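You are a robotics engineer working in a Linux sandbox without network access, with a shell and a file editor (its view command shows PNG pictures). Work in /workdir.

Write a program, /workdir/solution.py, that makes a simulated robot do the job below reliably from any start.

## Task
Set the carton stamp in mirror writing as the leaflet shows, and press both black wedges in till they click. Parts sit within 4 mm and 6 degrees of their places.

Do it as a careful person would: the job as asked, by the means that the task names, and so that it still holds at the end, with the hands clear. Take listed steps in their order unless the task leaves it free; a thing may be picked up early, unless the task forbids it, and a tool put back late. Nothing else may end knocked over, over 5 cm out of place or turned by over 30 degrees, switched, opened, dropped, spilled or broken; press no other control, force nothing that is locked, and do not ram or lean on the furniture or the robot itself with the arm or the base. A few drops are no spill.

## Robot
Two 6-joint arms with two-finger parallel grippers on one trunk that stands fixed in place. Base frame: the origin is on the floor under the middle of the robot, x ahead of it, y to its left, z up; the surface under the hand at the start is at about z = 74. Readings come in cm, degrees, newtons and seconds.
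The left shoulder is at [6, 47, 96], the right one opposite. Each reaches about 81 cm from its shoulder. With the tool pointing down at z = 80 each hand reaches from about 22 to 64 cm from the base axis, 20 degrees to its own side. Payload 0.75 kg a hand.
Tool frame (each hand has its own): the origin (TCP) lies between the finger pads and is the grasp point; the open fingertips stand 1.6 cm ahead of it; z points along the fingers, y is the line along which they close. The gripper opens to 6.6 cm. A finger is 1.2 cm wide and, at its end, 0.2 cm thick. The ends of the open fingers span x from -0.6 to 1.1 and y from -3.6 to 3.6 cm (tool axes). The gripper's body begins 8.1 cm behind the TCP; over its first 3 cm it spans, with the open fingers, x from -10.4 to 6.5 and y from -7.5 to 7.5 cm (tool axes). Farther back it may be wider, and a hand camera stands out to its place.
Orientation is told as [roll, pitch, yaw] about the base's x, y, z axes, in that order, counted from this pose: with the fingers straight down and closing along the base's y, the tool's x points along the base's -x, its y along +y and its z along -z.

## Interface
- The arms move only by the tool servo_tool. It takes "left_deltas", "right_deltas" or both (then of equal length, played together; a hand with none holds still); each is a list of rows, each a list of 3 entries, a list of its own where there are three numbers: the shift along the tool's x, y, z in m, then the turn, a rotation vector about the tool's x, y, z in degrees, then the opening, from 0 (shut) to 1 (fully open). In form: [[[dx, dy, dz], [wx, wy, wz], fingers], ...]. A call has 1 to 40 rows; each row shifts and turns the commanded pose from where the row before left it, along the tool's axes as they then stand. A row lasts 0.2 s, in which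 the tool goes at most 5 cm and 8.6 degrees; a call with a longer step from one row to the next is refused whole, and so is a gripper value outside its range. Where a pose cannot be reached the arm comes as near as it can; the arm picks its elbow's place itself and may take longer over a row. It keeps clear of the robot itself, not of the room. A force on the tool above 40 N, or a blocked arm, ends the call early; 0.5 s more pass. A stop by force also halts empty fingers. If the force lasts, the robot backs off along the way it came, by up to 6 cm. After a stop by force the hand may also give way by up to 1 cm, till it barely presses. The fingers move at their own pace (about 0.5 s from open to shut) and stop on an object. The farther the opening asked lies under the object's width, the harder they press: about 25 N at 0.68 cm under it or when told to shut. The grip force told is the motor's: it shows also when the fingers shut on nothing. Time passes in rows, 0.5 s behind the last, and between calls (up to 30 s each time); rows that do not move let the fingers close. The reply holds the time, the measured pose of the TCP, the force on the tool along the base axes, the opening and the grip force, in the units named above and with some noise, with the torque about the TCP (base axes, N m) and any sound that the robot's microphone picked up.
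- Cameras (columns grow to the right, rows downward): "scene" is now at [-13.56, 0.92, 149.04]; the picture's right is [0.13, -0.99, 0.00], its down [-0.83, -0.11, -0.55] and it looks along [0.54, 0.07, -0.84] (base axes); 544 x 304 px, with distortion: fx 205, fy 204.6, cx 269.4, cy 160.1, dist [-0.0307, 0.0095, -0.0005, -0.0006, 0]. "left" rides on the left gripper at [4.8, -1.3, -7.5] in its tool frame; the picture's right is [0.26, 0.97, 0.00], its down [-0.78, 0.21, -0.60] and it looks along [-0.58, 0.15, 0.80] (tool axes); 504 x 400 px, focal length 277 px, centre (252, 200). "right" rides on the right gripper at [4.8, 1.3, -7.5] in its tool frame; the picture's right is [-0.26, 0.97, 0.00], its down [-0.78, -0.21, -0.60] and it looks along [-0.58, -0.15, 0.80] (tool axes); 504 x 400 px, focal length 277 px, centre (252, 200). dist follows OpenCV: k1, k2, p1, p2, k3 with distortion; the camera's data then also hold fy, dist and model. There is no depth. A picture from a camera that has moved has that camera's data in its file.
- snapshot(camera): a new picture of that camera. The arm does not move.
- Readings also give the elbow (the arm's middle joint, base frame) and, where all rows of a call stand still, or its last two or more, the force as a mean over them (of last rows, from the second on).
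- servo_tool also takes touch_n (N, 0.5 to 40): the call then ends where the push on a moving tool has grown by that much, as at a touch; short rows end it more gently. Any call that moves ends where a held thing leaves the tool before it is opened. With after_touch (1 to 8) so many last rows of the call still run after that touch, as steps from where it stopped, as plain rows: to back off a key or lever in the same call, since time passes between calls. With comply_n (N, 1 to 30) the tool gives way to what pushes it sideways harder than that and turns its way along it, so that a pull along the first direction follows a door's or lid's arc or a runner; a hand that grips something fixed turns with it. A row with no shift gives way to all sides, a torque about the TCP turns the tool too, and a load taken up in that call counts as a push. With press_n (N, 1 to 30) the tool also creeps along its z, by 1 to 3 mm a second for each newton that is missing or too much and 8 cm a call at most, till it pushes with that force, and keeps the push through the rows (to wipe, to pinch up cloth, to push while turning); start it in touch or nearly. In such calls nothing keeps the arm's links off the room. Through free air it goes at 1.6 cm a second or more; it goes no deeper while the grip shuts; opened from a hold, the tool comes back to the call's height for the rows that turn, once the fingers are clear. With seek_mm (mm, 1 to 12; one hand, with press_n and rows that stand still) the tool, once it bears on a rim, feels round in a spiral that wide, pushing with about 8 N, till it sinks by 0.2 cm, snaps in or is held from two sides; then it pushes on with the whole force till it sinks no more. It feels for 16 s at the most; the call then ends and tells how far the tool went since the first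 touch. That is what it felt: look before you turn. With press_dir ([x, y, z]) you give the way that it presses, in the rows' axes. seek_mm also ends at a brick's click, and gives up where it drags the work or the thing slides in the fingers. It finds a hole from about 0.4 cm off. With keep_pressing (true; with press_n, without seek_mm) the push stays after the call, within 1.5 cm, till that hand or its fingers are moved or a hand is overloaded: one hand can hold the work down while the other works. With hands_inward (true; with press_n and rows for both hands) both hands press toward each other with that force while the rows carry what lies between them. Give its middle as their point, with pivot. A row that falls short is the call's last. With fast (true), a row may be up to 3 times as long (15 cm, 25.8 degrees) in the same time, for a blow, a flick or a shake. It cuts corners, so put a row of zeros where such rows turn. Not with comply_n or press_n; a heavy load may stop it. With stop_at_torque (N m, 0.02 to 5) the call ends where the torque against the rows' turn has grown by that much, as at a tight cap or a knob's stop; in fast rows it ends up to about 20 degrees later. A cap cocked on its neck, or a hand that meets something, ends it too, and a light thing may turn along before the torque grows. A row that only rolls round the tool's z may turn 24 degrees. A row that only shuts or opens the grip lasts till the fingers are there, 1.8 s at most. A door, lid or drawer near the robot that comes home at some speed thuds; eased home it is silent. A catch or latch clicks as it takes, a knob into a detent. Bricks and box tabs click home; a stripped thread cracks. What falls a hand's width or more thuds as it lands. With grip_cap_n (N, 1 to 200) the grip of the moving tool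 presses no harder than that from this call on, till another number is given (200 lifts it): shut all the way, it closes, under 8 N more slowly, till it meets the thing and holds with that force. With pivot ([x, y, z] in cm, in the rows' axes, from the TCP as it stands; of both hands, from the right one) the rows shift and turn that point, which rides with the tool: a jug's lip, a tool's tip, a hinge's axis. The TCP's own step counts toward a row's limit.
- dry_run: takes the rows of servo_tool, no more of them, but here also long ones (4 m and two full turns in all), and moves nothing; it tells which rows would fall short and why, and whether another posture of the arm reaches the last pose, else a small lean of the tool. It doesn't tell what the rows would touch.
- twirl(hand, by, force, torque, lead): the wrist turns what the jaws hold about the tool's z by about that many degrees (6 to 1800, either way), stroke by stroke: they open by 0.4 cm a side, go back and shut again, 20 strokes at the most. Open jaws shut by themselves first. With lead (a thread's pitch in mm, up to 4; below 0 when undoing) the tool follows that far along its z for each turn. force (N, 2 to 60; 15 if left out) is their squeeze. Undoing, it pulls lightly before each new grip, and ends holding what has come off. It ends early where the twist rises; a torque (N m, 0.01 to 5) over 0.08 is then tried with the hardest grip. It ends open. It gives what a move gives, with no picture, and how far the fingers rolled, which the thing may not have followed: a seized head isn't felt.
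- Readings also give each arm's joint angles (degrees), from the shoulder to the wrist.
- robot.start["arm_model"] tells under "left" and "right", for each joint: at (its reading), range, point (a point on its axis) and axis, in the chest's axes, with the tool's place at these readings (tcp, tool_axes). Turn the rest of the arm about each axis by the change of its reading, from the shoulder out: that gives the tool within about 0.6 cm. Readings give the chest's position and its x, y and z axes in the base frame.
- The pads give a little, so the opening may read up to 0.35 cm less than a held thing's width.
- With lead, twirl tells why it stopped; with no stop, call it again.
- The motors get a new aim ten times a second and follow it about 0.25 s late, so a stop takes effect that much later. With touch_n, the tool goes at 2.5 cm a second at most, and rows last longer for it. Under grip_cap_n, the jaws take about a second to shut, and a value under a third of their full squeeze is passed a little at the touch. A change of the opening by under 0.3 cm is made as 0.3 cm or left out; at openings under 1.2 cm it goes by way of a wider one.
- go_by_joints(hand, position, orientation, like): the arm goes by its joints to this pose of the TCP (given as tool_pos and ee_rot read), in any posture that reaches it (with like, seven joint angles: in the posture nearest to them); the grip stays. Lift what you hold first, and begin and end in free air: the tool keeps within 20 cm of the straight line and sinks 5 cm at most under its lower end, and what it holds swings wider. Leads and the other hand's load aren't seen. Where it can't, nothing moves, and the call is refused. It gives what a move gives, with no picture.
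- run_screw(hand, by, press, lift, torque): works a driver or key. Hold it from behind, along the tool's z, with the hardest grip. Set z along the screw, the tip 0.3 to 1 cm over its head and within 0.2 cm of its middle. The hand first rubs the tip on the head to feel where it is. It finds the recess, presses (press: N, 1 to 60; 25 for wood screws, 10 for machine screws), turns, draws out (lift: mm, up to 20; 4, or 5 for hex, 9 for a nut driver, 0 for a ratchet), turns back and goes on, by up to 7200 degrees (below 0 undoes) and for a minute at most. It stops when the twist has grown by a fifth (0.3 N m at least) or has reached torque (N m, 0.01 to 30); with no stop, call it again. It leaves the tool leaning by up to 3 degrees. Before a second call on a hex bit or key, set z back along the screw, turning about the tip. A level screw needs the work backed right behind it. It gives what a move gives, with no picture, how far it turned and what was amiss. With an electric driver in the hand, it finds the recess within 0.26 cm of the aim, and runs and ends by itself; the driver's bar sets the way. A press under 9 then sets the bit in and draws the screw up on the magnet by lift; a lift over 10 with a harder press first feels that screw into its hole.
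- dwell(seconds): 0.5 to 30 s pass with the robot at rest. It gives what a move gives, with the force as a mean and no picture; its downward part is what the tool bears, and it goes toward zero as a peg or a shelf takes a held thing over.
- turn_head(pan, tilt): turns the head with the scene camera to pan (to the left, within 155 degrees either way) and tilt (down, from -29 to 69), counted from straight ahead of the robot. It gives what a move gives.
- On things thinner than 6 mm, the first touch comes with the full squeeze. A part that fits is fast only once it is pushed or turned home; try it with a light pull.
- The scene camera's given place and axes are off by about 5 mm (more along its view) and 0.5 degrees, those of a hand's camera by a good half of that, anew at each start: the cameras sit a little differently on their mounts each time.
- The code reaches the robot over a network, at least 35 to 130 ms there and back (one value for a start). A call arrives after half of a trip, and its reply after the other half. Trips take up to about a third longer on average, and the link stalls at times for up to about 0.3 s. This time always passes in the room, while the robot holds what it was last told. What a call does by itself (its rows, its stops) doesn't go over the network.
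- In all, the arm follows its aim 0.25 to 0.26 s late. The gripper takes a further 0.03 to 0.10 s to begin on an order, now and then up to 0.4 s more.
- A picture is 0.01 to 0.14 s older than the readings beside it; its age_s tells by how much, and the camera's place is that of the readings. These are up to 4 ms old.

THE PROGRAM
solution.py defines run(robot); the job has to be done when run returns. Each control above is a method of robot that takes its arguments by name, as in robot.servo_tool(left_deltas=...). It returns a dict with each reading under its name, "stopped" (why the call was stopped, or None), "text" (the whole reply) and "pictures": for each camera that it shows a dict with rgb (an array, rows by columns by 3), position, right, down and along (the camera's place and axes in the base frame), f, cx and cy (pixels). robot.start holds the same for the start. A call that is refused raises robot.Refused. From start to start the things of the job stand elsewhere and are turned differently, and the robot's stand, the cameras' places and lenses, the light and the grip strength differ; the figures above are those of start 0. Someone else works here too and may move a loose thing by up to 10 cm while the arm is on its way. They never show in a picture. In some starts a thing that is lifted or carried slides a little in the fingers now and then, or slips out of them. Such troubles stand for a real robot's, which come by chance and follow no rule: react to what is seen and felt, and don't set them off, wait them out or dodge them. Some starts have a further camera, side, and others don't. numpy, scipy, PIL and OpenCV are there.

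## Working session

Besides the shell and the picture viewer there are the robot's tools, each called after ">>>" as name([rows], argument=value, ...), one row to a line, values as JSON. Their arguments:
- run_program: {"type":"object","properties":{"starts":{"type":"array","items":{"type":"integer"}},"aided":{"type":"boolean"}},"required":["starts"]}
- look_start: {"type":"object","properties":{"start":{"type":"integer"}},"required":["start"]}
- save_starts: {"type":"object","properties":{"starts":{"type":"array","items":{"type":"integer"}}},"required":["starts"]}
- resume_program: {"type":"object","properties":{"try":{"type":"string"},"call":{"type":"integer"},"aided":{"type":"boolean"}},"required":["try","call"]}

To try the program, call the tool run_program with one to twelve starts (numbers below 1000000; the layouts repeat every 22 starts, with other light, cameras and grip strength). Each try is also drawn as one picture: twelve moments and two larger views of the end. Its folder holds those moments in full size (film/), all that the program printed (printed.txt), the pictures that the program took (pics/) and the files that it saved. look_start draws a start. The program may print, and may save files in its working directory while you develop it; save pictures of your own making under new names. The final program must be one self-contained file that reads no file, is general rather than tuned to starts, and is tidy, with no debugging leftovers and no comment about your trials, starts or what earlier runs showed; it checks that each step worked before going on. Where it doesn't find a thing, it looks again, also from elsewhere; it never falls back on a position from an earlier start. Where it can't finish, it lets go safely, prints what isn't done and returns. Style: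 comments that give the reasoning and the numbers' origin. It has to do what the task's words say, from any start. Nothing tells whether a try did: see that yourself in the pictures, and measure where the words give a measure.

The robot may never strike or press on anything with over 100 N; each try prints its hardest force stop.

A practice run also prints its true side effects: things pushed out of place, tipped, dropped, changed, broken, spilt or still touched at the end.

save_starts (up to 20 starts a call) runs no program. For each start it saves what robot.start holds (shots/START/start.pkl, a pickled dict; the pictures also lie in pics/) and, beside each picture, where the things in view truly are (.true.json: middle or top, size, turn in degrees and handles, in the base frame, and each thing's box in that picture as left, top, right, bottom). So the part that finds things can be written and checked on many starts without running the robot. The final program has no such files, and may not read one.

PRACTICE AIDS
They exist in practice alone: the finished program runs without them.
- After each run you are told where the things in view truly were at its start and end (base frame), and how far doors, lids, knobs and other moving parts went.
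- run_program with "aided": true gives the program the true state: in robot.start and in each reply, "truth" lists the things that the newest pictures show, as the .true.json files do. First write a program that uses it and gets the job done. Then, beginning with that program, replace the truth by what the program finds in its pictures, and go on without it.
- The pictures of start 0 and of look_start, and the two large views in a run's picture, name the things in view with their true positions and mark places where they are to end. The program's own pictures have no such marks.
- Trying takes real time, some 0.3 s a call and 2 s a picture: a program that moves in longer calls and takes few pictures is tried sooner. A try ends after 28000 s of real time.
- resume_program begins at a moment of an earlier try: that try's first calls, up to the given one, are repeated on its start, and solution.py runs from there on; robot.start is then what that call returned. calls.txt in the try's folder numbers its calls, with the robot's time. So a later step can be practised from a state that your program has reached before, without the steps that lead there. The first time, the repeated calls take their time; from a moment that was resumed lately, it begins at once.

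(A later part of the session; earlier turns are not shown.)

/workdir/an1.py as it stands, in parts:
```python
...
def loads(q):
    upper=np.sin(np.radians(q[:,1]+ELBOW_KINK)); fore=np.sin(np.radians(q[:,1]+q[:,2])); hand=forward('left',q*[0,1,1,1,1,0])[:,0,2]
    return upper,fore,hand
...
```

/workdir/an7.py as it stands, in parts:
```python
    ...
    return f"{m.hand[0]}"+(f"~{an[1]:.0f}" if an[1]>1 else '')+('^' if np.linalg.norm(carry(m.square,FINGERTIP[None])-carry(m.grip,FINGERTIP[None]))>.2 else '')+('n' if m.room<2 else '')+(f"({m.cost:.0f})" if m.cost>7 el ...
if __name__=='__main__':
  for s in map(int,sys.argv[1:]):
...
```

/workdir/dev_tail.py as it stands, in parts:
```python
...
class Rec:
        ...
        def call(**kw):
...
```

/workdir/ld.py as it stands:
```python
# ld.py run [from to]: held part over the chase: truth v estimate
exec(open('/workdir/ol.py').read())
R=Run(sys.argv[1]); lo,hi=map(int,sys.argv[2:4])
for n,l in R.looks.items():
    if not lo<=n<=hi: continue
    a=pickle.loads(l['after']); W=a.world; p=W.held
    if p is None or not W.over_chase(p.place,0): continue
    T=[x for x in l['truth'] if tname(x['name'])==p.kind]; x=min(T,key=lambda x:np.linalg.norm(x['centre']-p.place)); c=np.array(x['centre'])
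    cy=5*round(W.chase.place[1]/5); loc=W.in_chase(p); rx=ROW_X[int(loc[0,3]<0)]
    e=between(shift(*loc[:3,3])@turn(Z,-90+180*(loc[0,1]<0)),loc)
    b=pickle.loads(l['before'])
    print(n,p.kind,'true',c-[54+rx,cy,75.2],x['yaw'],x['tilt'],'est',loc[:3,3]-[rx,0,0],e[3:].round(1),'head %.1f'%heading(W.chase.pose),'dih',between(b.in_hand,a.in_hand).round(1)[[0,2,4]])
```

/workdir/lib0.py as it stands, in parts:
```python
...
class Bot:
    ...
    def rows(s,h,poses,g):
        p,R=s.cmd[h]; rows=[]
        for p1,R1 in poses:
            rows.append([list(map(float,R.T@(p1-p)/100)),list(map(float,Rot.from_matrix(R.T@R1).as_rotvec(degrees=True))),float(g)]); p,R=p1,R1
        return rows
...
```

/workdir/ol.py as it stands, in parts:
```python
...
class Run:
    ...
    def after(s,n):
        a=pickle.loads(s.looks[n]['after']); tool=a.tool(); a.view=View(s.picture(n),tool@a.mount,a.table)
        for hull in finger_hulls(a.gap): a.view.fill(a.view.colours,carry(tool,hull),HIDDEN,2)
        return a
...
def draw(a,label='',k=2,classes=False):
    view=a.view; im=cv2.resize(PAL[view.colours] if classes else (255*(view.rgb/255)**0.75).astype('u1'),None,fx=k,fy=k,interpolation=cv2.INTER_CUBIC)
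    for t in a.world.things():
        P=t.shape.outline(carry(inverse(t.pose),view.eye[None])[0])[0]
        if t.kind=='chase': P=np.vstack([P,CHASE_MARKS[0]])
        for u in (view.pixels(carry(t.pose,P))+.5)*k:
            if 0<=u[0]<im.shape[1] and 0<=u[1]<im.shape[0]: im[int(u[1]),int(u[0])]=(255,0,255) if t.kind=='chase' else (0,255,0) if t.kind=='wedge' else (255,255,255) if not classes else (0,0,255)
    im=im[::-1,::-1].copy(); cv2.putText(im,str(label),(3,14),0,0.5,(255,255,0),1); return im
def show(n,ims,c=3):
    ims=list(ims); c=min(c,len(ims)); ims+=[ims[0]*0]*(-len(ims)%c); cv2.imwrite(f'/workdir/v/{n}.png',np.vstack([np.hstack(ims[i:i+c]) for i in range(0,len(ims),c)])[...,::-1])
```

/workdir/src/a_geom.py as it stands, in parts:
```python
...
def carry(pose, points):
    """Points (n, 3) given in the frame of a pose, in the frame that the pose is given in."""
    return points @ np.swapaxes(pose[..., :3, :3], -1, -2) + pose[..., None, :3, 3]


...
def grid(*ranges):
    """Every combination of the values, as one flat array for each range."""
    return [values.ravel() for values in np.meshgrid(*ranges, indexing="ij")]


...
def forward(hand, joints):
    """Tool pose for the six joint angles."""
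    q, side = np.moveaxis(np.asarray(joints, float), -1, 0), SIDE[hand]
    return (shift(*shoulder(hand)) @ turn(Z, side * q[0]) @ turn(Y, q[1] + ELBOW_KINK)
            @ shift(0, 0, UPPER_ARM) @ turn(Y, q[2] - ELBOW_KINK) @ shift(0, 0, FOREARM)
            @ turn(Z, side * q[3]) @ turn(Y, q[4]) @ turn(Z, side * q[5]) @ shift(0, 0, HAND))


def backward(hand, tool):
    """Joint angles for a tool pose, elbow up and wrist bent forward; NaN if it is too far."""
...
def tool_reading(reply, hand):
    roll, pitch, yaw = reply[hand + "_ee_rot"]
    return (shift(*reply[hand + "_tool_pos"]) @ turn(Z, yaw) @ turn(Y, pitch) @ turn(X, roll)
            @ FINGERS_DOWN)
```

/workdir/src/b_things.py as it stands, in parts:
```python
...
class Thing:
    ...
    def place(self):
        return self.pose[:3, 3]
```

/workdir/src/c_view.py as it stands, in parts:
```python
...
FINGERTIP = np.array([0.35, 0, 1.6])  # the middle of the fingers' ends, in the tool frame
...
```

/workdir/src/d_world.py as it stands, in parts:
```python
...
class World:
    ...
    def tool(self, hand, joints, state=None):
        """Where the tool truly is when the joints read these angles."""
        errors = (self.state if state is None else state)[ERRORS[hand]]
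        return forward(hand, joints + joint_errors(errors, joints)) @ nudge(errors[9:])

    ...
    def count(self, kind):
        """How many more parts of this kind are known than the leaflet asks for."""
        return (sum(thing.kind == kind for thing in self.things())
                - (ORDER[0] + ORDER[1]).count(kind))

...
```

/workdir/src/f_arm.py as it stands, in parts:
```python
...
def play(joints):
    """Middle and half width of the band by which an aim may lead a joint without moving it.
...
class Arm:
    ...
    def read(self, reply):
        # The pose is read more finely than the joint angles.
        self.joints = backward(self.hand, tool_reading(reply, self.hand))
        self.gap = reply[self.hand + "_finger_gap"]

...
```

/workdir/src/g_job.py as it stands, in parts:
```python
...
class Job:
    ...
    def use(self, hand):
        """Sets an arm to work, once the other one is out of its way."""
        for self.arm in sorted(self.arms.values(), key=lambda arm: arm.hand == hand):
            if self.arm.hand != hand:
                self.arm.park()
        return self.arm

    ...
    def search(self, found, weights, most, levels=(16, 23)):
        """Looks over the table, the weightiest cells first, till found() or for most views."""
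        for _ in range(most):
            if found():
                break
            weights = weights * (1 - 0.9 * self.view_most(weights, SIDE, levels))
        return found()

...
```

```bash
cd /workdir; cat > fl.py <<'E'
exec(open('/workdir/ol.py').read())
R=Run(sys.argv[1]); lo,hi=map(int,sys.argv[2:4])
for f in R.L['follows']:
    if lo<=f['n']<=hi:
        h=f['hand']; T=lambda q:carry(forward(h,q),FINGERTIP[None])[0]; g=f['path'][-1]
        print(f['n'],len(f['path']),'move',T(g)-T(f['q0']),'miss',T(f['q'])-T(g),'dq',(g-f['q0']).round(1),'mq',(f['q']-g), '' if f['free'] else 'touch')
print(g)
E
python fl.py 014_start15 30 59; python fl.py runs/014_start1 173 188
```

```text
31 2 move [ 0.59  0.3  -0.95] miss [-0.27  0.17 -0.52] dq [-0.6  1.6 -1.3 -0.2 -0.4 -0.8] mq [ 0.07 -0.01  0.82 -0.06 -0.17  0.49] 
32 1 move [ 0.27 -0.17  0.52] miss [-0.11  0.13 -0.35] dq [-0.1  0.  -0.8  0.1  0.2 -0.5] mq [-0.05  0.18  0.11  0.31  0.13 -0.06] 
33 1 move [ 0.11 -0.13  0.35] miss [ 0.29 -0.2   0.56] dq [ 0.  -0.2 -0.1 -0.3 -0.1  0.1] mq [-0.05  0.22 -1.38  0.19  0.58 -0.42] 
34 1 move [-0.29  0.2  -0.56] miss [-0.24  0.37 -0.76] dq [ 0.  -0.2  1.4 -0.2 -0.6  0.4] mq [-0.1  -0.28  1.91 -0.42 -1.08  0.36] 
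35 1 move [ 0.24 -0.37  0.76] miss [-0.01  0.01  0.19] dq [ 0.1  0.3 -1.9  0.4  1.1 -0.4] mq [-0.03 -0.13 -0.19  0.36  0.36 -0.16] 
36 5 move [ 0.   -0.02 -1.84] miss [ 0.1  -0.23  0.89] dq [ 0.   1.9 -0.1 -1.1 -1.7  1.2] mq [ 0.19 -0.33 -0.92 -0.02  1.    0.32] touch
38 2 move [0.01 0.02 2.  ] miss [-0.11 -0.06 -0.23] dq [-0.  -2.   0.1  0.9  1.7 -1.3] mq [ 0.08  0.38 -0.46  0.31  0.35  0.16] 
39 1 move [-0.04  0.9   0.02] miss [-0.03 -0.13  0.15] dq [-0.7 -2.7  5.4 -0.6 -3.1 -0.6] mq [ 0.11 -0.02 -0.23  0.03  0.16  0.08] 
41 2 move [-0.13  0.12 -1.34] miss [0.01 0.01 0.15] dq [-0.   0.8  1.2 -1.  -1.7  1. ] mq [ 0.05 -0.13  0.03 -0.23  0.16  0.19] 
42 5 move [-0.01 -0.03 -1.81] miss [ 0.11 -0.31  1.07] dq [-0.1  1.9 -0.3 -0.6 -1.5  0.9] mq [ 0.13 -0.79 -0.3   0.14  0.36 -0.2 ] touch
44 2 move [0.01 0.02 2.  ] miss [ 0.17  0.07 -0.19] dq [ 0.  -2.   0.1  1.   1.7 -1.4] mq [-0.07  0.62 -0.87 -0.11  0.45  0.03] 
45 1 move [-0.35  0.34 -0.08] miss [0.03 0.   0.05] dq [ 0.5  0.8 -1.8 -0.5  3.6 -1.7] mq [ 0.    0.02 -0.11 -0.06  0.08  0.15] 
47 2 move [-0.14 -0.01 -1.3 ] miss [-0.15  0.15 -0.24] dq [ 0.1  1.   0.6 -0.5 -1.3  0.8] mq [-0.01  0.03  0.2   0.23  0.29 -0.3 ] 
48 1 move [ 0.15 -0.15  0.24] miss [ 0.08 -0.12  0.22] dq [ 0.  -0.  -0.2 -0.2 -0.3  0.3] mq [ 0.01 -0.05 -0.24  0.04 -0.05  0.04] 
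49 5 move [-0.08  0.1  -1.87] miss [ 0.13 -0.36  1.06] dq [-0.   1.8 -0.1 -0.8 -1.2  1. ] mq [ 0.11 -0.65 -0.57  0.3   0.39 -0.54] touch
51 2 move [0.01 0.02 2.  ] miss [-0.04 -0.09 -0.05] dq [ 0.  -2.   0.1  0.9  1.7 -1.3] mq [ 0.06  0.37 -0.76  0.37  0.56 -0.59] 
52 1 move [-0.19  0.51 -0.21] miss [-0.09 -0.03  0.05] dq [-0.2 -0.9  2.  -0.  -0.4  0.5] mq [ 0.1  -0.09  0.05 -0.06  0.18  0.04] 
54 2 move [-0.03  0.03 -1.3 ] miss [-0.15 -0.03 -0.14] dq [ 0.   1.2  0.2 -0.7 -1.1  1.1] mq [ 0.09 -0.1   0.43 -0.01 -0.21  0.09] 
55 1 move [0.15 0.03 0.14] miss [-0.18  0.19 -0.35] dq [-0.1  0.1 -0.4  0.   0.2 -0.1] mq [ 0.02 -0.11  0.78 -0.13 -0.16  0.42] 
56 1 move [ 0.18 -0.19  0.35] miss [-0.1   0.04 -0.19] dq [-0.   0.1 -0.8  0.1  0.2 -0.4] mq [ 0.01 -0.09  0.51 -0.03 -0.31  0.24] 
57 1 move [ 0.1  -0.04  0.19] miss [-0.06  0.07 -0.11] dq [-0.   0.1 -0.5  0.   0.3 -0.2] mq [ 0.   -0.04  0.23 -0.02 -0.01  0.06] 
58 4 move [ 0.06 -0.08 -1.54] miss [ 0.11 -0.4   0.93] dq [-0.   1.8 -0.5 -0.7 -1.3  1. ] mq [ 0.12 -0.58 -0.42  0.22  0.08 -0.52] touch
[  48.46   64.48   45.05  -34.58   47.5  -119.78]
174 2 move [-0.12  0.18 -1.16] miss [-0.06 -0.11 -0.03] dq [ 0.3 -0.   3.4 -4.1 -4.4  4.2] mq [ 0.11  0.1  -0.17  0.13  0.13 -0.11] 
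175 5 move [ 0.07  0.14 -1.61] miss [-0.04 -0.21  0.77] dq [-0.1  1.7  0.1 -1.3 -1.6  1.6] mq [ 0.2  -0.84  0.16  0.08  0.31  0.17] touch
177 2 move [-0.02 -0.03  1.99] miss [ 0.08  0.04 -0.08] dq [ 0.  -2.2 -0.   1.4  1.8 -1.9] mq [-0.09  0.14 -0.09  0.01 -0.1   0.18] 
178 1 move [-0.07  0.23  0.04] miss [-0.07 -0.08 -0.06] dq [-0.4 -0.5  0.7  1.2 -0.4 -1.9] mq [ 0.02 -0.    0.1   0.29 -0.2   0.3 ] 
180 2 move [ 0.01  0.19 -1.03] miss [0.03 0.08 0.02] dq [-0.3  0.9  0.4 -0.  -1.2 -0.4] mq [-0.07 -0.1   0.19 -0.14 -0.16  0.32] 
181 5 move [-0.02 -0.05 -1.66] miss [ 0.04 -0.48  0.88] dq [ 0.1  1.9 -0.3 -1.  -1.3  1.2] mq [ 0.37 -0.71 -0.2  -0.16  0.21  0.14] touch
183 2 move [-0.02 -0.04  1.99] miss [ 0.05  0.13 -0.01] dq [ 0.  -2.2 -0.   1.5  1.8 -1.9] mq [-0.1   0.03 -0.09  0.06  0.23  0.03] 
184 1 move [-0.13  0.4  -0.12] miss [ 0.04 -0.04 -0.  ] dq [-0.5 -0.4  0.8  1.2 -0.3 -1.5] mq [-0.02  0.04 -0.05  0.02 -0.13  0.04] 
186 1 move [-0.13  0.15 -0.76] miss [ 0.06 -0.07  0.25] dq [-0.1  0.6  0.2  0.1 -0.4  0.2] mq [ 0.01 -0.19 -0.08  0.05  0.03  0.04] 
187 5 move [-0.05  0.1  -1.89] miss [ 0.01 -0.13  0.89] dq [-0.   2.   0.  -1.2 -1.5  1.5] mq [ 0.13 -1.02  0.31 -0.03  0.26 -0.17] touch
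[  39.63   50.57   70.53  -28.58   36.66 -118.87]
```

```bash
cd /workdir; cat > an9.py <<'E'
exec(open('/workdir/ol.py').read())
import matplotlib; matplotlib.use('Agg'); import matplotlib.pyplot as plt
fig,ax=plt.subplots(4,2,figsize=(15,9))
for c,name in enumerate(sys.argv[1:3]):
    R=Run(name); F=[f for f in R.L['follows'] if f['hand']=='left']; off=np.zeros(6); rows=[]
    for f in F:
        g=f['path'][-1]; m=f['q']-g; prev=f['path'][-2] if len(f['path'])>1 else f['q0']
        if f['free']: rows.append(np.r_[f['n'],g,m,off,f['fast'],g-prev])
        off=off+f['aim']-(g+play(g)[0])
    r=np.array(rows)
    for k,j in enumerate((0,1,2,4)):
        ax[k,c].plot(r[:,0],r[:,13+j],'k-',lw=.6); s=ax[k,c].scatter(r[:,0],r[:,7+j]+r[:,13+j],c=r[:,3],s=8,cmap='jet',vmin=30,vmax=120); ax[k,c].set_ylabel(f'j{j+1}'); ax[k,c].grid(); ax[k,c].set_ylim(-2,2)
plt.tight_layout(); plt.savefig('v/a.png',dpi=90)
E
python an9.py runs/014_start15 runs/014_start1
```

```text
Traceback (most recent call last):
  File "/workdir/an9.py", line 2, in <module>
    import matplotlib; matplotlib.use('Agg'); import matplotlib.pyplot as plt
    ^^^^^^^^^^^^^^^^^
ModuleNotFoundError: No module named 'matplotlib'
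```

View /workdir/v/a.png

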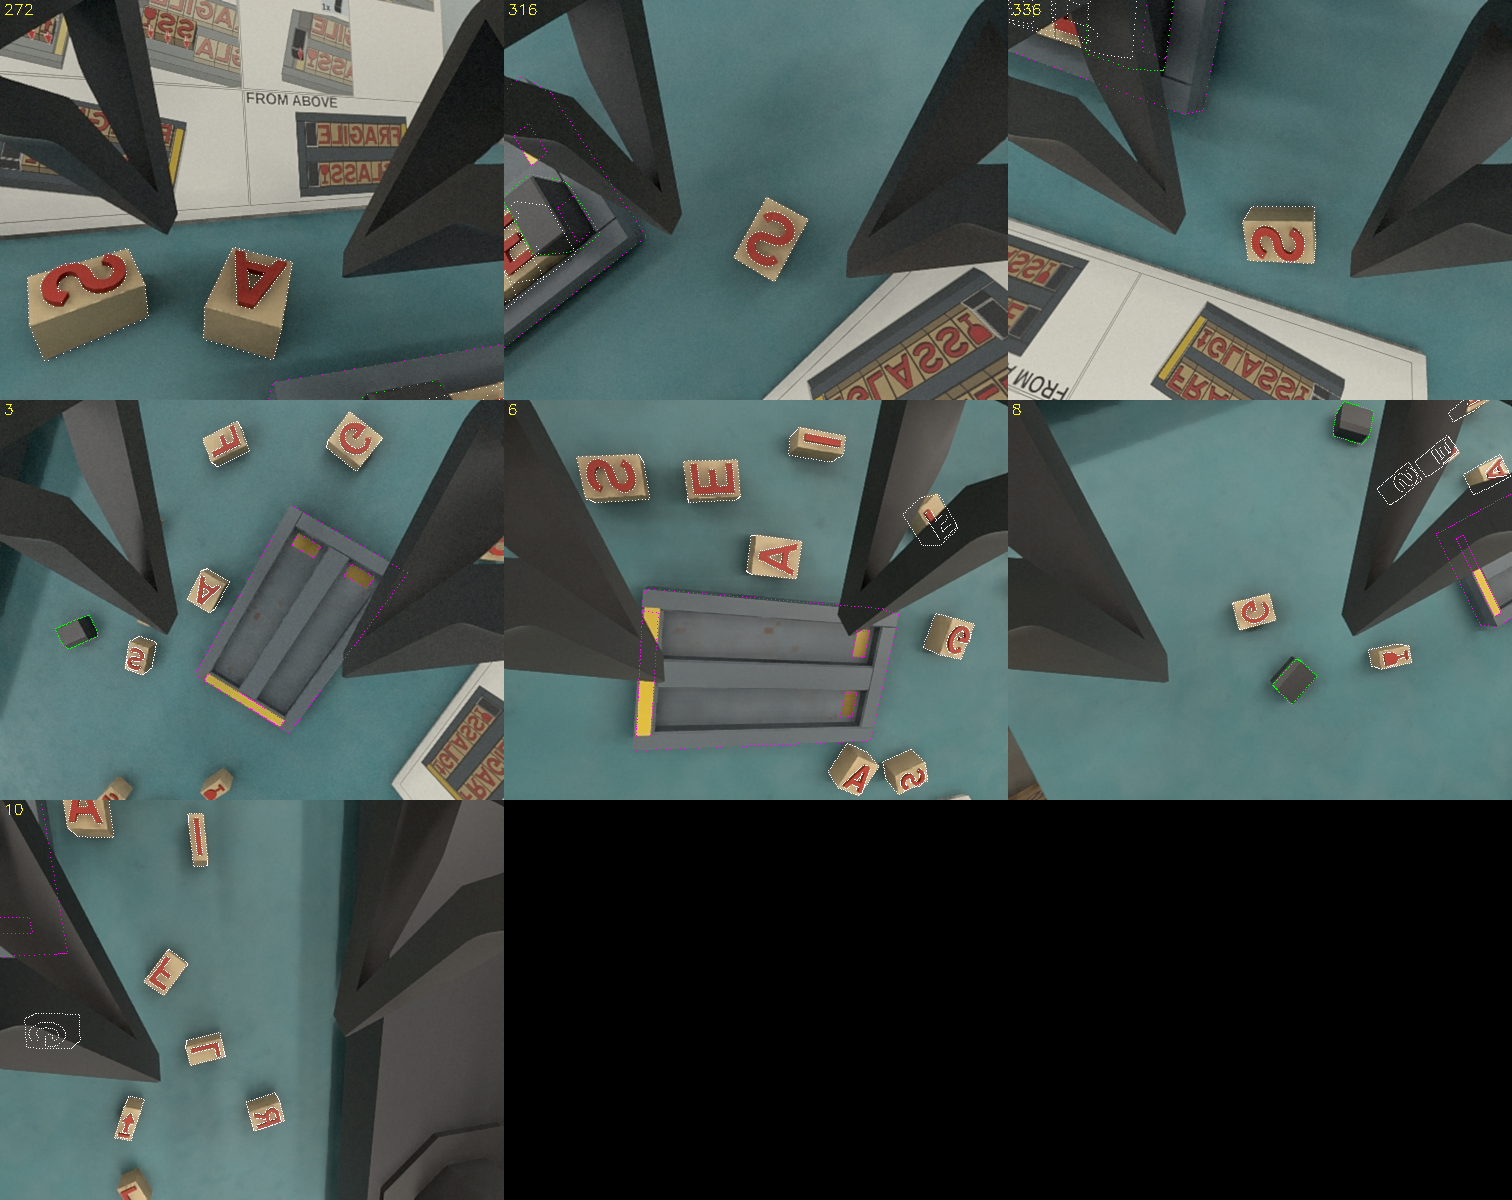

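```bash
cd /workdir; cat > an9.py <<'E'
exec(open('/workdir/ol.py').read())
def panel(x,ys,c,lab,lim=2,w=700,h=190):
    im=np.full((h,w,3),255,np.uint8); X_=lambda v:int((v-x.min())/(np.ptp(x)+1e-9)*(w-10)+5); Y_=lambda v:int(h/2-v/lim*h/2)
    for v in np.arange(-lim,lim,.5): cv2.line(im,(0,Y_(v)),(w,Y_(v)),(200,200,200) if v else (90,90,90))
    col=cv2.applyColorMap(np.clip((c-30)/90*255,0,255).astype('u1')[:,None],cv2.COLORMAP_JET)[:,0,::-1]
    for i in range(len(x)):
        cv2.circle(im,(X_(x[i]),Y_(ys[0][i])),2,col[i].tolist(),-1)
        if i and len(ys)>1: cv2.line(im,(X_(x[i-1]),Y_(ys[1][i-1])),(X_(x[i]),Y_(ys[1][i])),(0,0,0))
    cv2.putText(im,lab,(3,14),0,.5,(0,0,0)); return im
def data(name):
    R=Run(name); F=[f for f in R.L['follows'] if f['hand']=='left']; off=np.zeros(6); rows=[]
    for f in F:
        g=f['path'][-1]; m=f['q']-g; prev=f['path'][-2] if len(f['path'])>1 else f['q0']
        if f['free']: rows.append(np.r_[f['n'],g,m,off,f['fast'],g-prev])
        off=off+f['aim']-(g+play(g)[0])
    return np.array(rows)
if __name__=='__main__':
    D=[data(n) for n in sys.argv[1:3]]
    show('a',[panel(r[:,0],[r[:,7+j]+r[:,13+j],r[:,13+j]],r[:,3],f'j{j+1}') for j in (0,1,2,4) for r in D],2)
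E
python an9.py runs/014_start15 runs/014_start1
```

```text
(no output)
```

View /workdir/v/a.png

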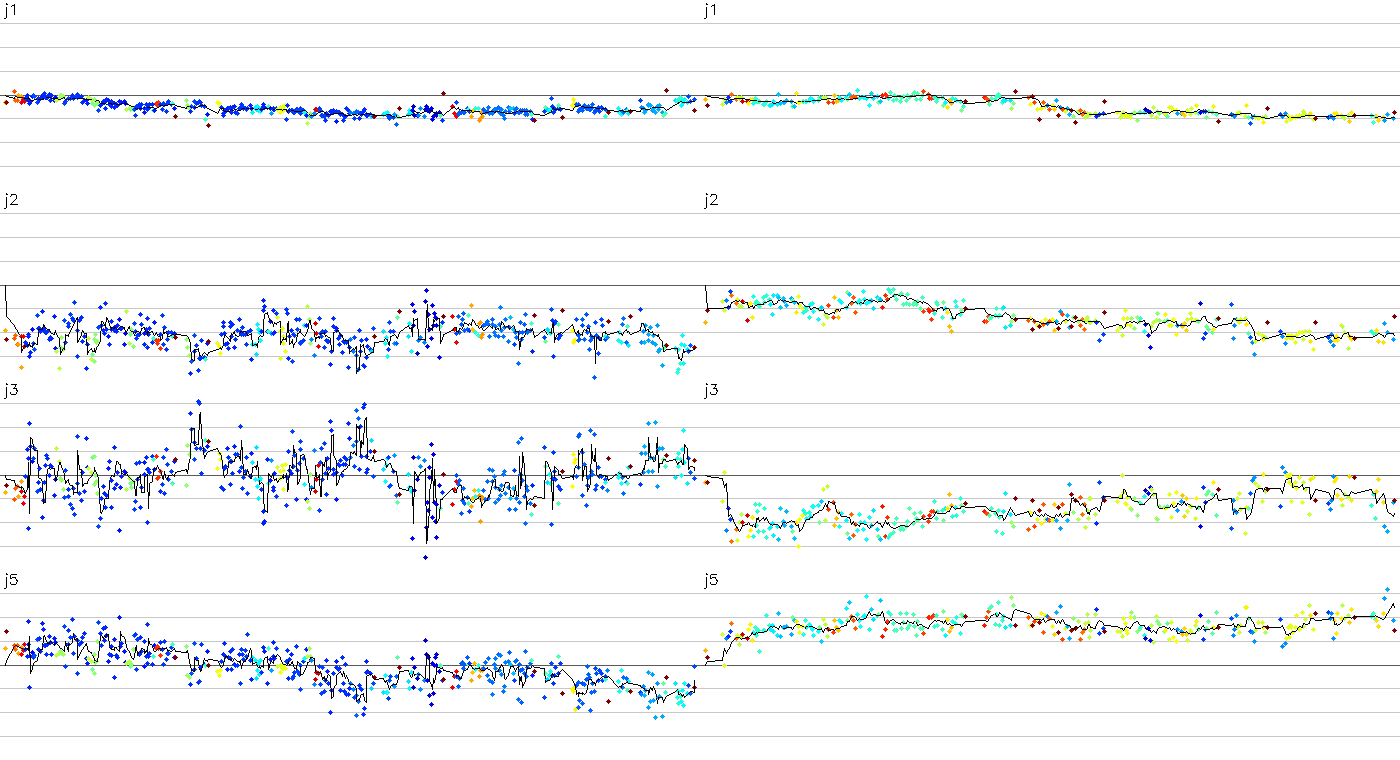

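```bash
cd /workdir; cat > lg.py <<'E'
# lg.py rundir [from to]: anomalies, or a condensed stretch
import sys,glob,re
d=glob.glob(f'/workdir/runs/{sys.argv[1]}')[0]; L=open(d+'/log.txt').read().split('\n')
def small(m): return '' if max(abs(float(v)) for v in m.group(2).split())<(1.0 if '*' in m.group(1) else 1.8) else m.group(0)
def clean(l):
    l=re.sub(r'\[lead [^\]]*\]','',l) if len(sys.argv)<5 else l
    if ' look ' in l: l=re.sub(r'(\w+\*?)\[([-\d\. ]+)\]',small,l)
    return re.sub(r' +',' ',l).strip()[:170]
if len(sys.argv)>2:
    print(' / '.join(clean(l).rstrip(' |') for l in L if l[:4].strip().isdigit() and int(sys.argv[2])<=int(l[:4])<=int(sys.argv[3])))
else:
    last='';out=[];seen={};loads=[]
    for l in L:
        c=clean(l); w=c.split(' ')
        if len(w)<2 or not w[0].isdigit(): continue
        if w[1] in('PICK','LOAD','SET_DOWN','BLOCK_HOME','WEDGE_HOME','INSPECT','SURVEY'):
            ctx=w[1].lower()
            if w[1]=='LOAD': loads.append(0)
            if w[1]=='PICK':
                last=w[2]
                if 'sk0' not in c: out.append(f"{w[0]} askew {last} {re.search('sk[0-9]+',c).group(0)}")
            continue
        if w[1]=='look' and ctx=='load': loads[-1]+=1
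        if w[1] in('grip','RECOVER','trim','PUT_ASIDE','pick','inspect') or (w[1]=='look' and not re.search(r'\| .*\[',c)): continue
        if w[1]=='look': c=w[0]+' off'+c.split('|')[1]
        key=re.sub(r'[-\d\. ]','',c)+ctx+last
        if key in seen: out[seen[key]]+=' +'+w[0] if out[seen[key]].count(' +')<6 else ''; continue
        seen[key]=len(out); out.append(f"{c.replace('TEXT ','')[:110]} <{ctx} {last}>")
    print(d.split('/')[-1],'loads',''.join(str(min(n,9)) for n in loads)); print('\n'.join(out))
E
for s in 8 9; do python lg.py 014_start$s; done; python lg.py 014_start17 0 88
```

```text
014_start8 loads 22224223
6 FORGET E [ 60.99 -15.26 75.25] <survey >
6 off wedge[-17.9 28.6 0. ] <survey >
8 FORGET wedge [66.93 -7.16 75.1 ] <survey > +23
14 FORGET G [ 55.32 -15.87 75.25] <survey >
237 STOP stopped in row 3 (left hand): the force on the tool passed its limit at 40 N (the readings are from a <wedge_home wedge> +251 +374 +385 +420 +431
237 stops so far: 1, the hardest at 40 N <wedge_home wedge> +238 +239 +241 +242 +243 +244
237 UPSET stopped in row 3 (left hand): the force on the tool passed its limit at 40 N (the readings are from  <wedge_home wedge> +251 +374 +385 +420 +431
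484 STUCK the 'wedge' would not come home <wedge_home wedge>
014_start9 loads 222226434232222
14 off I[ 7.6 -9.7 2.2] <survey >
19 FORGET I [50.81 3.23 77.41] <pick I>
21 askew S sk2
24 REREAD S R [68.1 -8.8 75.25] <pick S>
24 off R[ 15.8 -36.9 0.1] <pick S>
26 off R[ 15.9 -37. 0.1] <pick R>
110 off R[-22.2 18.7 -1.4] <set_down G>
132 REREAD R S [34.76 10.57 75.25] <pick I>
227 FORGET S [34.73 10.64 75.25] <set_down wedge>
255 heard: snap <wedge_home wedge>
403 FORGET wedge [ 32.79 -14.71 75.1 ] <block_home S>
438 off wedge[-1.8 -1. -0. ] <block_home S>
460 FORGET wedge [ 33.34 -14.48 75.1 ] <pick wedge> +466 +472 +478 +484 +490 +496
529 STUCK the 'wedge' would not come home <pick wedge>
0 SURVEY / 3 look l L R I S we / 6 FORGET L [57. 10.86 75.25] / 6 look r L R L | L[ 2.6 -1.3 0. ] R[ 2.6 -0.6 0. ] L[ 1.8 -0.4 0. ] / 8 look r A S go G we / 10 look r R I we L F / 12 look r S go E A / 14 look r we L F G | L[ 2.2 -0.8 0. ] F[ 2.6 -0.6 0. ] G[ 2.5 -0.8 0. ] / 14 PICK F [57.5 27.1 75.2] left w2.4 sk0 cost 1.1 q[ 8. 53. 71. 39. 59. 75.] goal None / 17 FORGET F [57.49 27.07 75.25] / 17 FORGET G [63.37 22.45 75.25] / 17 look l S G F / 17 pick -> False / 17 PICK F [55. 27.2 75.3] left w2.4 sk0 cost 1.1 q[ 8. 48. 80. 42. 56. 71.] goal None / 19 look l S G F / 22 grip 2.29 / 23 LOAD 0 / 25 FORGET L [59.12 10.95 75.25] / 25 look l F / 27 look l F / 31 look l F / 33 BLOCK_HOME 0 / 37 FORGET S [ 64.06 -32.76 75.25] / 37 FORGET E [ 53.46 -22.66 75.25] / 37 look l F A G / 39 FORGET L [40.16 -3.31 75.25] / 39 FORGET goblet [ 54.66 -29.75 75.25] / 39 look l F G we S go E L | S[-0.6 -1.9 0.1] / 41 look l F S G L L / 41 PICK R [46.8 12.4 75.2] left w2.8 sk0 cost 2.3 q[ 34. 38. 100. 39. 21. 118.] goal None / 43 FORGET R [46.84 12.44 75.25] / 43 look l R S we / 43 pick -> False / 45 look l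 R I S we G L / 47 look l F R I S L / 49 look l R I S we G L L / 51 look l F S we G L / 53 look l R I S we L / 55 look l G L ar / 55 PICK R [44.1 12.2 75.3] left w2.8 sk0 cost 2.0 q[ 37. 35. 106. 45. 17. 116.] goal None / 57 look l R I we / 59 grip 2.7 / 60 LOAD 0 / 62 look l R F | R*[-0.1 -1.3 -0.1] / 66 look l R F | R*[-0.1 -1.2 -0.1] / 69 look l R | R*[-0.1 -1.3 -0.1] / 73 look l R F | R*[-0.1 -1.3 -0.1] / 76 look l R | R*[-0. -1.3 -0.1] / 79 look l R F | R*[-0. -1.2 -0.1] / 81 BLOCK_HOME 0 / 81 UPSET out of reach / 81 RECOVER / 82 BLOCK_HOME 0 / 82 UPSET out of reach / 82 RECOVER / 83 BLOCK_HOME 0 / 84 UPSET out of reach / 84 RECOVER / 85 BLOCK_HOME 0 / 85 UPSET out of reach / 85 RECOVER / 86 BLOCK_HOME 0 / 87 UPSET out of reach / 87 RECOVER / 88 BLOCK_HOME 0
```

```bash
cd /workdir; cat > dv.py <<'E'
# dv.py scale cols run:call[c],call.. ...
exec(open('/workdir/ol.py').read())
ims=[]
for a in sys.argv[3:]:
    name,ns=a.split(':'); R=Run('runs/'+name.replace('_','_start'))
    ims+=[draw(R.after(int(n.rstrip('c'))),name+' '+n,float(sys.argv[1]),n.endswith('c')) for n in ns.split(',')]
show('a',ims,int(sys.argv[2]))
E
python dv.py 0.8 4 014_17:3,3c,6,6c 014_9:460,460c,24,24c 014_1:303,303c,305,305c
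```

```text
(no output)
```

View /workdir/v/a.png

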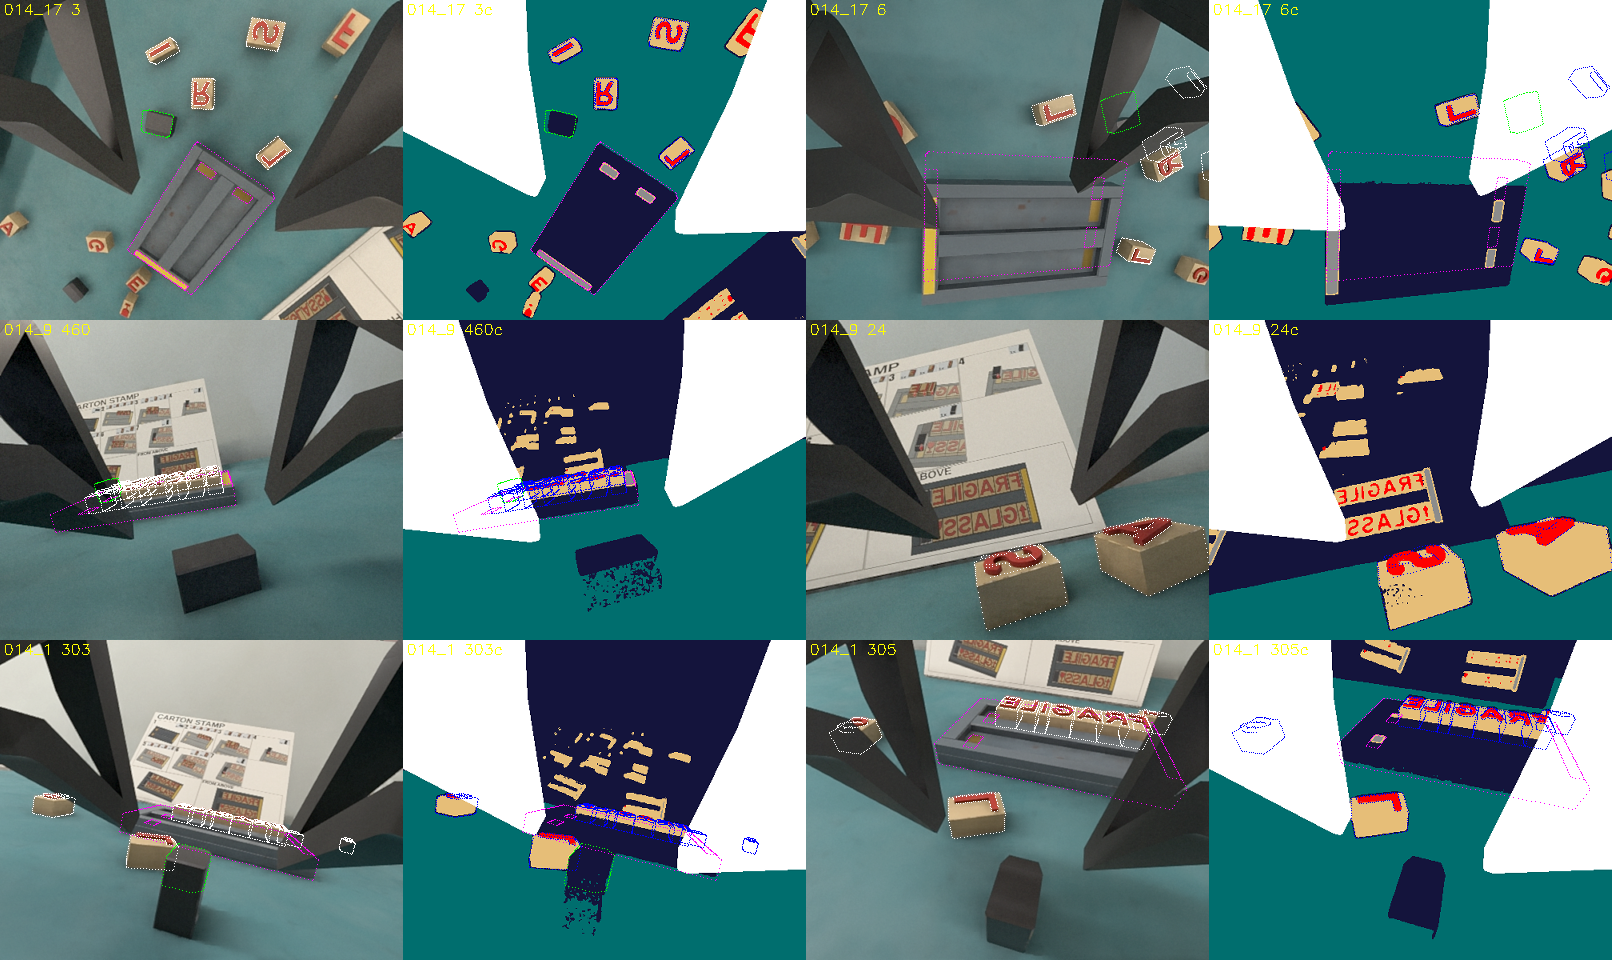

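```bash
cd /workdir; python lg.py 014_start8 196 252 | cut -c1-1500; python ld.py runs/014_start8 200 236; python - <<'E'
exec(open('/workdir/ol.py').read())
R=Run('runs/014_start8')
for n in range(222,253):
    c=R.calls[n]; d=c[3]
    w=[(x['centre'],x['yaw'],x['tilt']) for x in d.get('truth',[]) or [] if 'wedge' in x['name'] and x['centre'][1]>10]
    if c[1]=='snapshot': print(n,'snap',w)
    else: print(n,c[2]['left_deltas'],carry(tool_reading(d,'left'),FINGERTIP[None])[0],d['left_wrist_force'],d['left_finger_gap'],backward('left',tool_reading(d,'left')).round())
E
```

```text
199 trim 4 [ 0.13 -0.01 0.21] / 207 WEDGE_HOME 0 / 209 look l E we ar S / 210 grip 0.0 / 215 trim 4 [0.11 0.02 0.27] / 223 WEDGE_HOME 0 / 225 look l E we ar S / 226 grip 0.0 / 231 trim 4 [ 0.18 -0.14 0.22] / 237 STOP stopped in row 3 (left hand): the force on the tool passed its limit at 40 N (the readings are from after the stop); the commanded pose is now the measured one / 237 TEXT stops so far: 1, the hardest at 40 N / 237 UPSET stopped in row 3 (left hand): the force on the tool passed its limit at 40 N (the readings are from after the stop); the commanded pose is now the measured one / 237 RECOVER / 238 TEXT stops so far: 1, the hardest at 40 N / 238 WEDGE_HOME 0 / 239 TEXT stops so far: 1, the hardest at 40 N / 240 look l E we ar S / 241 TEXT stops so far: 1, the hardest at 40 N / 241 grip 0.0 / 242 TEXT stops so far: 1, the hardest at 40 N / 243 TEXT stops so far: 1, the hardest at 40 N / 244 TEXT stops so far: 1, the hardest at 40 N / 245 TEXT stops so far: 1, the hardest at 40 N / 246 TEXT stops so far: 1, the hardest at 40 N / 246 trim 4 [ 0.16 -0.17 0.45] / 247 TEXT stops so far: 1, the hardest at 40 N / 248 TEXT stops so far: 1, the hardest at 40 N / 249 TEXT stops so far: 1, the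 hardest at 40 N / 250 TEXT stops so far: 1, the hardest at 40 N / 251 STOP stopped in row 4 (left hand): the force on the tool passed its limit at 40 N (the readings are from after the stop); the commanded pose is now the measured one / 251 TEXT stops so far: 2, the hardest at 40 N / 251
222 3 [57.74 13.64 79.61] [-20.0, 13.8, 0.5] 0.0 [32. 56. 47.  1. 66. 87.]
223 6 [57.5  13.86 81.59] [19.6, -12.4, -0.6] 0.0 [32. 55. 45.  0. 70. 87.]
224 4 [57.41 13.67 81.76] [0.4, 0.1, -2.5] 6.6 [32. 54. 46.  1. 69. 87.]
225 snap [([56.8, 13.9, 77.5], 91.0, 19)]
226 1 [57.44 13.73 81.79] [0.3, 0.1, -1.6] 0.0 [32. 54. 46.  0. 69. 87.]
227 7 [57.7  13.53 79.11] [17.7, -11.8, 1.6] 0.0 [32. 57. 47.  1. 65. 87.]
228 4 [57.67 13.67 79.06] [-2.0, 1.9, -0.5] 0.0 [32. 57. 47.  0. 65. 88.]
229 4 [57.67 13.66 79.05] [0.6, 1.2, -0.5] 0.0 [32. 57. 48.  1. 65. 87.]
230 4 [57.53 13.75 79.16] [-13.9, 8.4, -1.0] 0.0 [32. 56. 47.  1. 66. 87.]
231 4 [57.72 13.52 79.04] [13.8, -8.1, 2.1] 0.0 [32. 57. 47.  1. 65. 87.]
232 4 [57.73 13.61 79.04] [13.5, -7.4, 7.4] 0.0 [32. 57. 47.  1. 65. 87.]
233 4 [57.78 13.44 79.  ] [14.9, -9.5, 12.4] 0.0 [32. 57. 48.  1. 64. 87.]
234 4 [57.8  13.4  79.01] [-11.7, 8.5, 11.6] 0.0 [32. 57. 48.  1. 64. 87.]
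235 4 [57.77 13.33 78.97] [14.6, -8.3, 22.8] 0.0 [33. 56. 48.  1. 64. 87.]
236 4 [57.76 13.3  78.98] [-16.6, 11.0, 20.8] 0.0 [32. 56. 48.  1. 64. 87.]
237 4 [57.93 13.42 79.17] [-5.0, 5.3, -0.6] 0.0 [32. 56. 48.  1. 64. 87.]
238 7 [58.17 13.19 84.4 ] [17.7, -9.9, 0.7] 0.0 [32. 52. 46.  1. 69. 87.]
239 4 [57.44 13.65 81.93] [0.3, -1.0, -2.0] 6.6 [32. 54. 46.  1. 69. 87.]
240 snap [([56.5, 13.9, 77.6], 90.0, 22)]
241 1 [57.48 13.63 81.98] [17.7, -10.0, 0.4] 0.0 [32. 54. 46.  1. 69. 87.]
242 7 [57.6  13.51 79.06] [-7.1, 6.1, -3.0] 0.0 [32. 57. 47.  1. 65. 87.]
243 4 [57.57 13.51 79.08] [16.8, -10.9, -0.5] 0.0 [32. 56. 48.  1. 65. 87.]
244 4 [57.56 13.45 79.06] [16.8, -11.5, 2.1] 0.0 [32. 57. 48.  1. 65. 87.]
245 4 [57.55 13.49 79.05] [7.2, -4.1, -0.9] 0.0 [32. 56. 48.  1. 65. 88.]
246 4 [57.66 13.5  79.27] [6.3, -3.7, 1.1] 0.0 [32. 56. 47.  0. 65. 88.]
247 4 [57.56 13.51 79.06] [3.5, -2.0, 4.9] 0.0 [33. 56. 48.  1. 65. 88.]
248 4 [57.55 13.53 79.05] [5.4, -2.4, 10.8] 0.0 [33. 56. 48.  1. 65. 88.]
249 4 [57.57 13.49 79.02] [-8.5, 4.9, 16.8] 0.0 [32. 56. 48.  1. 65. 88.]
250 4 [57.57 13.5  78.97] [0.0, -0.4, 22.4] 0.0 [32. 56. 48.  1. 65. 88.]
251 4 [57.6  13.52 79.07] [-5.2, 2.9, 0.2] 0.0 [32. 56. 48.  1. 64. 88.]
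252 7 [57.97 13.28 84.82] [-0.2, 0.0, -1.0] 0.0 [32. 52. 45.  1. 70. 88.]
```

```bash
cd /workdir; python lg.py 014_start8 185 207; python ld.py runs/014_start8 185 207; python - <<'E'
exec(open('/workdir/ol.py').read())
R=Run('runs/014_start8')
for n in range(200,223):
    c=R.calls[n]; d=c[3]
    w=[(x['centre'],x['yaw'],x['tilt']) for x in d.get('truth',[]) or [] if ('wedge' in x['name'] and x['centre'][1]>10) or 'letter e' in x['name']]
    if c[1]=='snapshot': print(n,'snap',w); W=pickle.loads(R.looks[n]['after']).world; print('  est',[(p.kind,p.place.round(2)) for p in W.rows[0][-2:]],W.chase.place)
    else: print(n,c[2]['left_deltas'],carry(tool_reading(d,'left'),FINGERTIP[None])[0],d['left_wrist_force'],d['left_finger_gap'])
a=pickle.loads(R.looks[209]['after']); print('true-read',carry(a.tool(),FINGERTIP[None])[0]-carry(forward('left',a.joints),FINGERTIP[None])[0])
E
python dv.py 1 3 014_8:205,209,225
```

```text
185 look l we A G L / 189 look l we G L / 191 WEDGE_HOME 0 / 193 look l E we ar S / 194 grip 0.0 / 199 trim 4 [ 0.13 -0.01 0.21] / 207 WEDGE_HOME 0
185 wedge true [-0.27  9.    5.5 ] 91.0 13 est [-0.03  9.02  4.99] [-0.7 -0.   0. ] head 0.1 dih [ 0.  -0.  -0.1]
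189 wedge true [-0.37  9.    2.6 ] 90.0 13 est [-0.1   8.96  2.2 ] [-0.5 -0.  -0.4] head 0.1 dih [-0. -0. -0.]
200 4 [57.66 13.55 79.05] [19.9, -12.8, 9.4] 0.0
201 4 [57.77 13.49 79.1 ] [-19.6, 12.1, 7.0] 0.0
202 4 [57.67 13.55 79.03] [-4.3, 2.9, 16.8] 0.0
203 4 [57.68 13.55 79.  ] [24.5, -15.8, 24.5] 0.0
204 4 [57.69 13.54 79.  ] [-10.0, 6.3, 24.1] 0.0
205 4 [57.69 13.54 78.98] [-3.3, 1.3, 29.8] 0.0
206 3 [57.63 13.61 79.13] [-2.9, 2.8, 1.9] 0.0
207 6 [57.61 13.61 81.76] [15.0, -10.1, 1.0] 0.0
208 4 [57.42 13.6  81.7 ] [-0.1, -0.3, -2.6] 6.56
209 snap [([57.3, 11.4, 76.6], -89.0, 0), ([56.8, 13.9, 77.5], 92.0, 19)]
  est [('E', array([57.27, 11.74, 76.55])), ('wedge', array([57.27, 14.39, 76.9 ]))] [54.02  5.36 75.2 ]
210 1 [57.41 13.69 81.84] [-9.0, 5.8, -1.4] 0.0
211 7 [57.5  13.6  79.18] [-9.0, 5.4, -1.2] 0.0
212 4 [57.66 13.58 79.09] [13.0, -8.6, 2.9] 0.0
213 4 [57.65 13.6  79.08] [-0.3, 0.8, 1.2] 0.0
214 4 [57.65 13.58 79.07] [11.7, -6.9, 3.1] 0.0
215 4 [57.64 13.65 79.09] [-7.3, 4.1, 0.1] 0.0
216 4 [57.62 13.65 79.06] [-2.7, 0.8, 5.7] 0.0
217 4 [57.62 13.63 79.04] [18.5, -11.0, 15.1] 0.0
218 4 [57.63 13.59 79.04] [-16.2, 9.9, 14.4] 0.0
219 4 [57.66 13.63 79.  ] [20.6, -12.3, 26.5] 0.0
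220 4 [57.67 13.56 79.01] [-15.5, 10.0, 23.7] 0.0
221 4 [57.68 13.6  78.99] [12.6, -7.0, 33.5] 0.0
222 3 [57.74 13.64 79.61] [-20.0, 13.8, 0.5] 0.0
true-read [ 0.06  0.56 -0.16]Traceback (most recent call last):
  File "/workdir/dv.py", line 6, in <module>
    ims+=[draw(R.after(int(n.rstrip('c'))),name+' '+n,float(sys.argv[1]),n.endswith('c')) for n in ns.split(',')]
               ~~~~~~~^^^^^^^^^^^^^^^^^^^^
  File "<string>", line 17, in after
KeyError: 205
```

View /workdir/v/a.png

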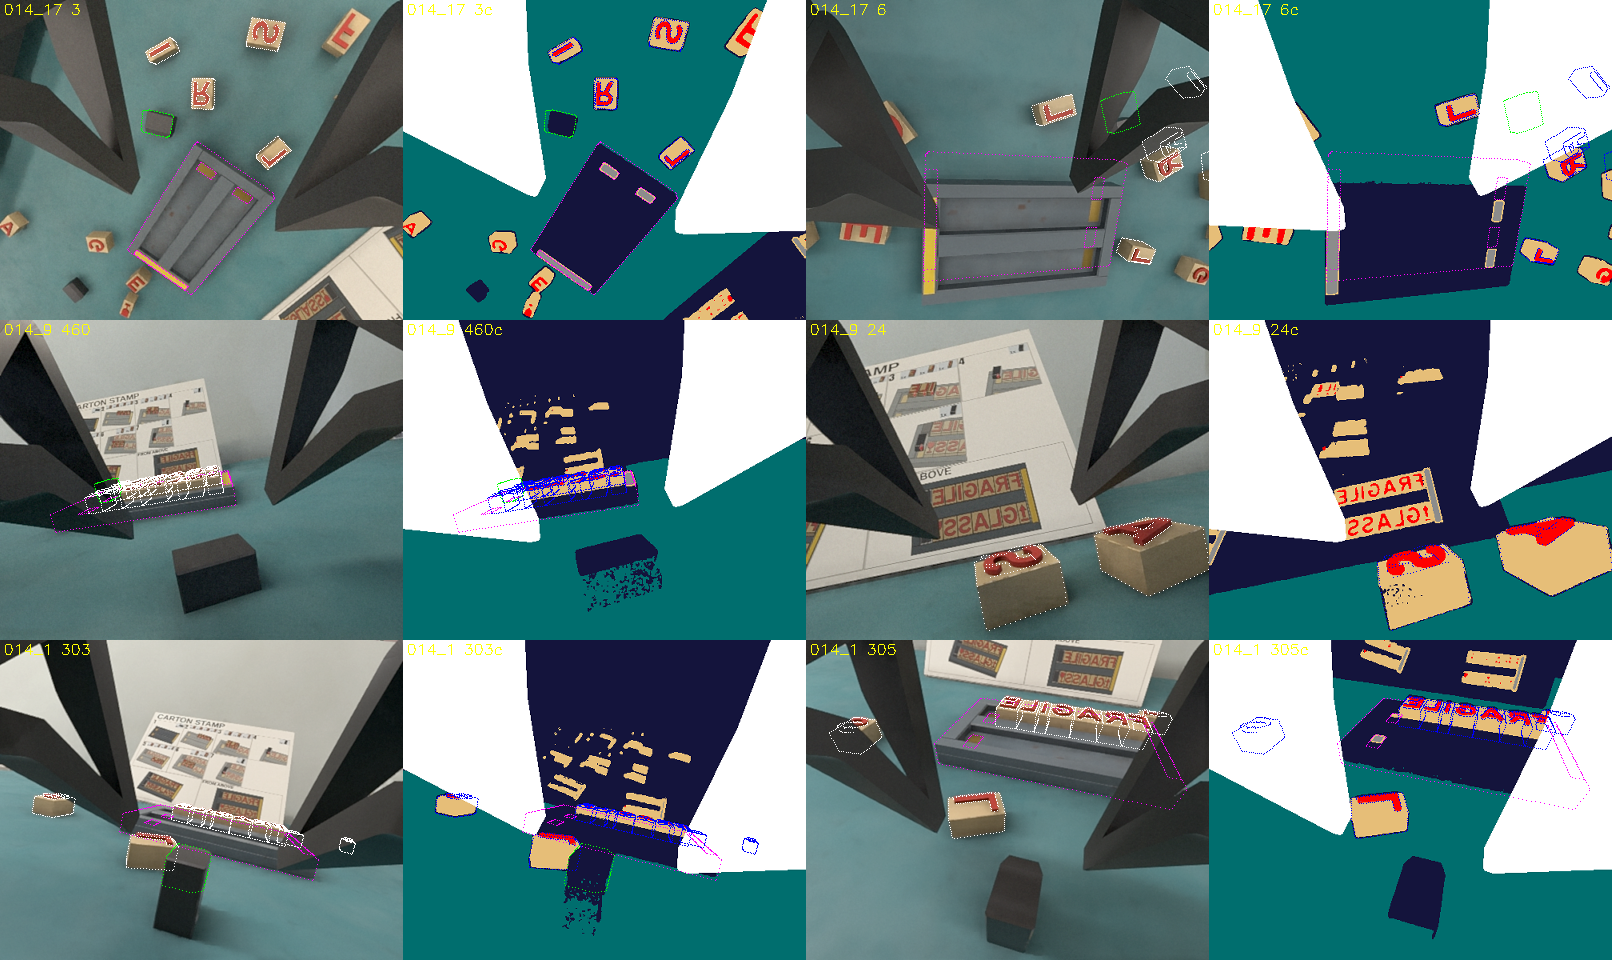

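```bash
cd /workdir; rm v/a.png; python lg.py 014_start8 170 185; python - <<'E'
exec(open('/workdir/ol.py').read())
R=Run('runs/014_start8')
for n in range(170,190):
    c=R.calls[n]; d=c[3]
    if c[1]=='snapshot': print(n,[(x['centre'],x['yaw'],x['tilt']) for x in d.get('truth',[]) or [] if 'wedge' in x['name'] ])
E
python dv.py 1 3 014_8:185,189,209,185c,189c,209c
```

```text
170 SET_DOWN / 172 look r / 175 PICK wedge [36. 10. 75.6] left w2.2 sk0 cost 0.2 q[40. 51. 69. 25. 78. 44.] goal None / 178 look l we / 180 grip 2.07 / 181 LOAD 0 / 183 look l we A G / 185 look l we A G L
172 [([67.2, -6.9, 75.1], 161.0, 90), ([35.1, 10.4, 77.3], -73.0, 1)]
178 [([67.2, -6.9, 75.1], 161.0, 90), ([35.4, 11.0, 75.6], -74.0, 0)]
183 [([67.2, -6.9, 75.1], 161.0, 90), ([57.1, 13.9, 79.0], 90.0, 8)]
185 [([67.2, -6.9, 75.1], 161.0, 90), ([57.0, 14.0, 80.7], 91.0, 13)]
189 [([67.2, -6.9, 75.1], 161.0, 90), ([56.9, 14.0, 77.8], 90.0, 13)]
```

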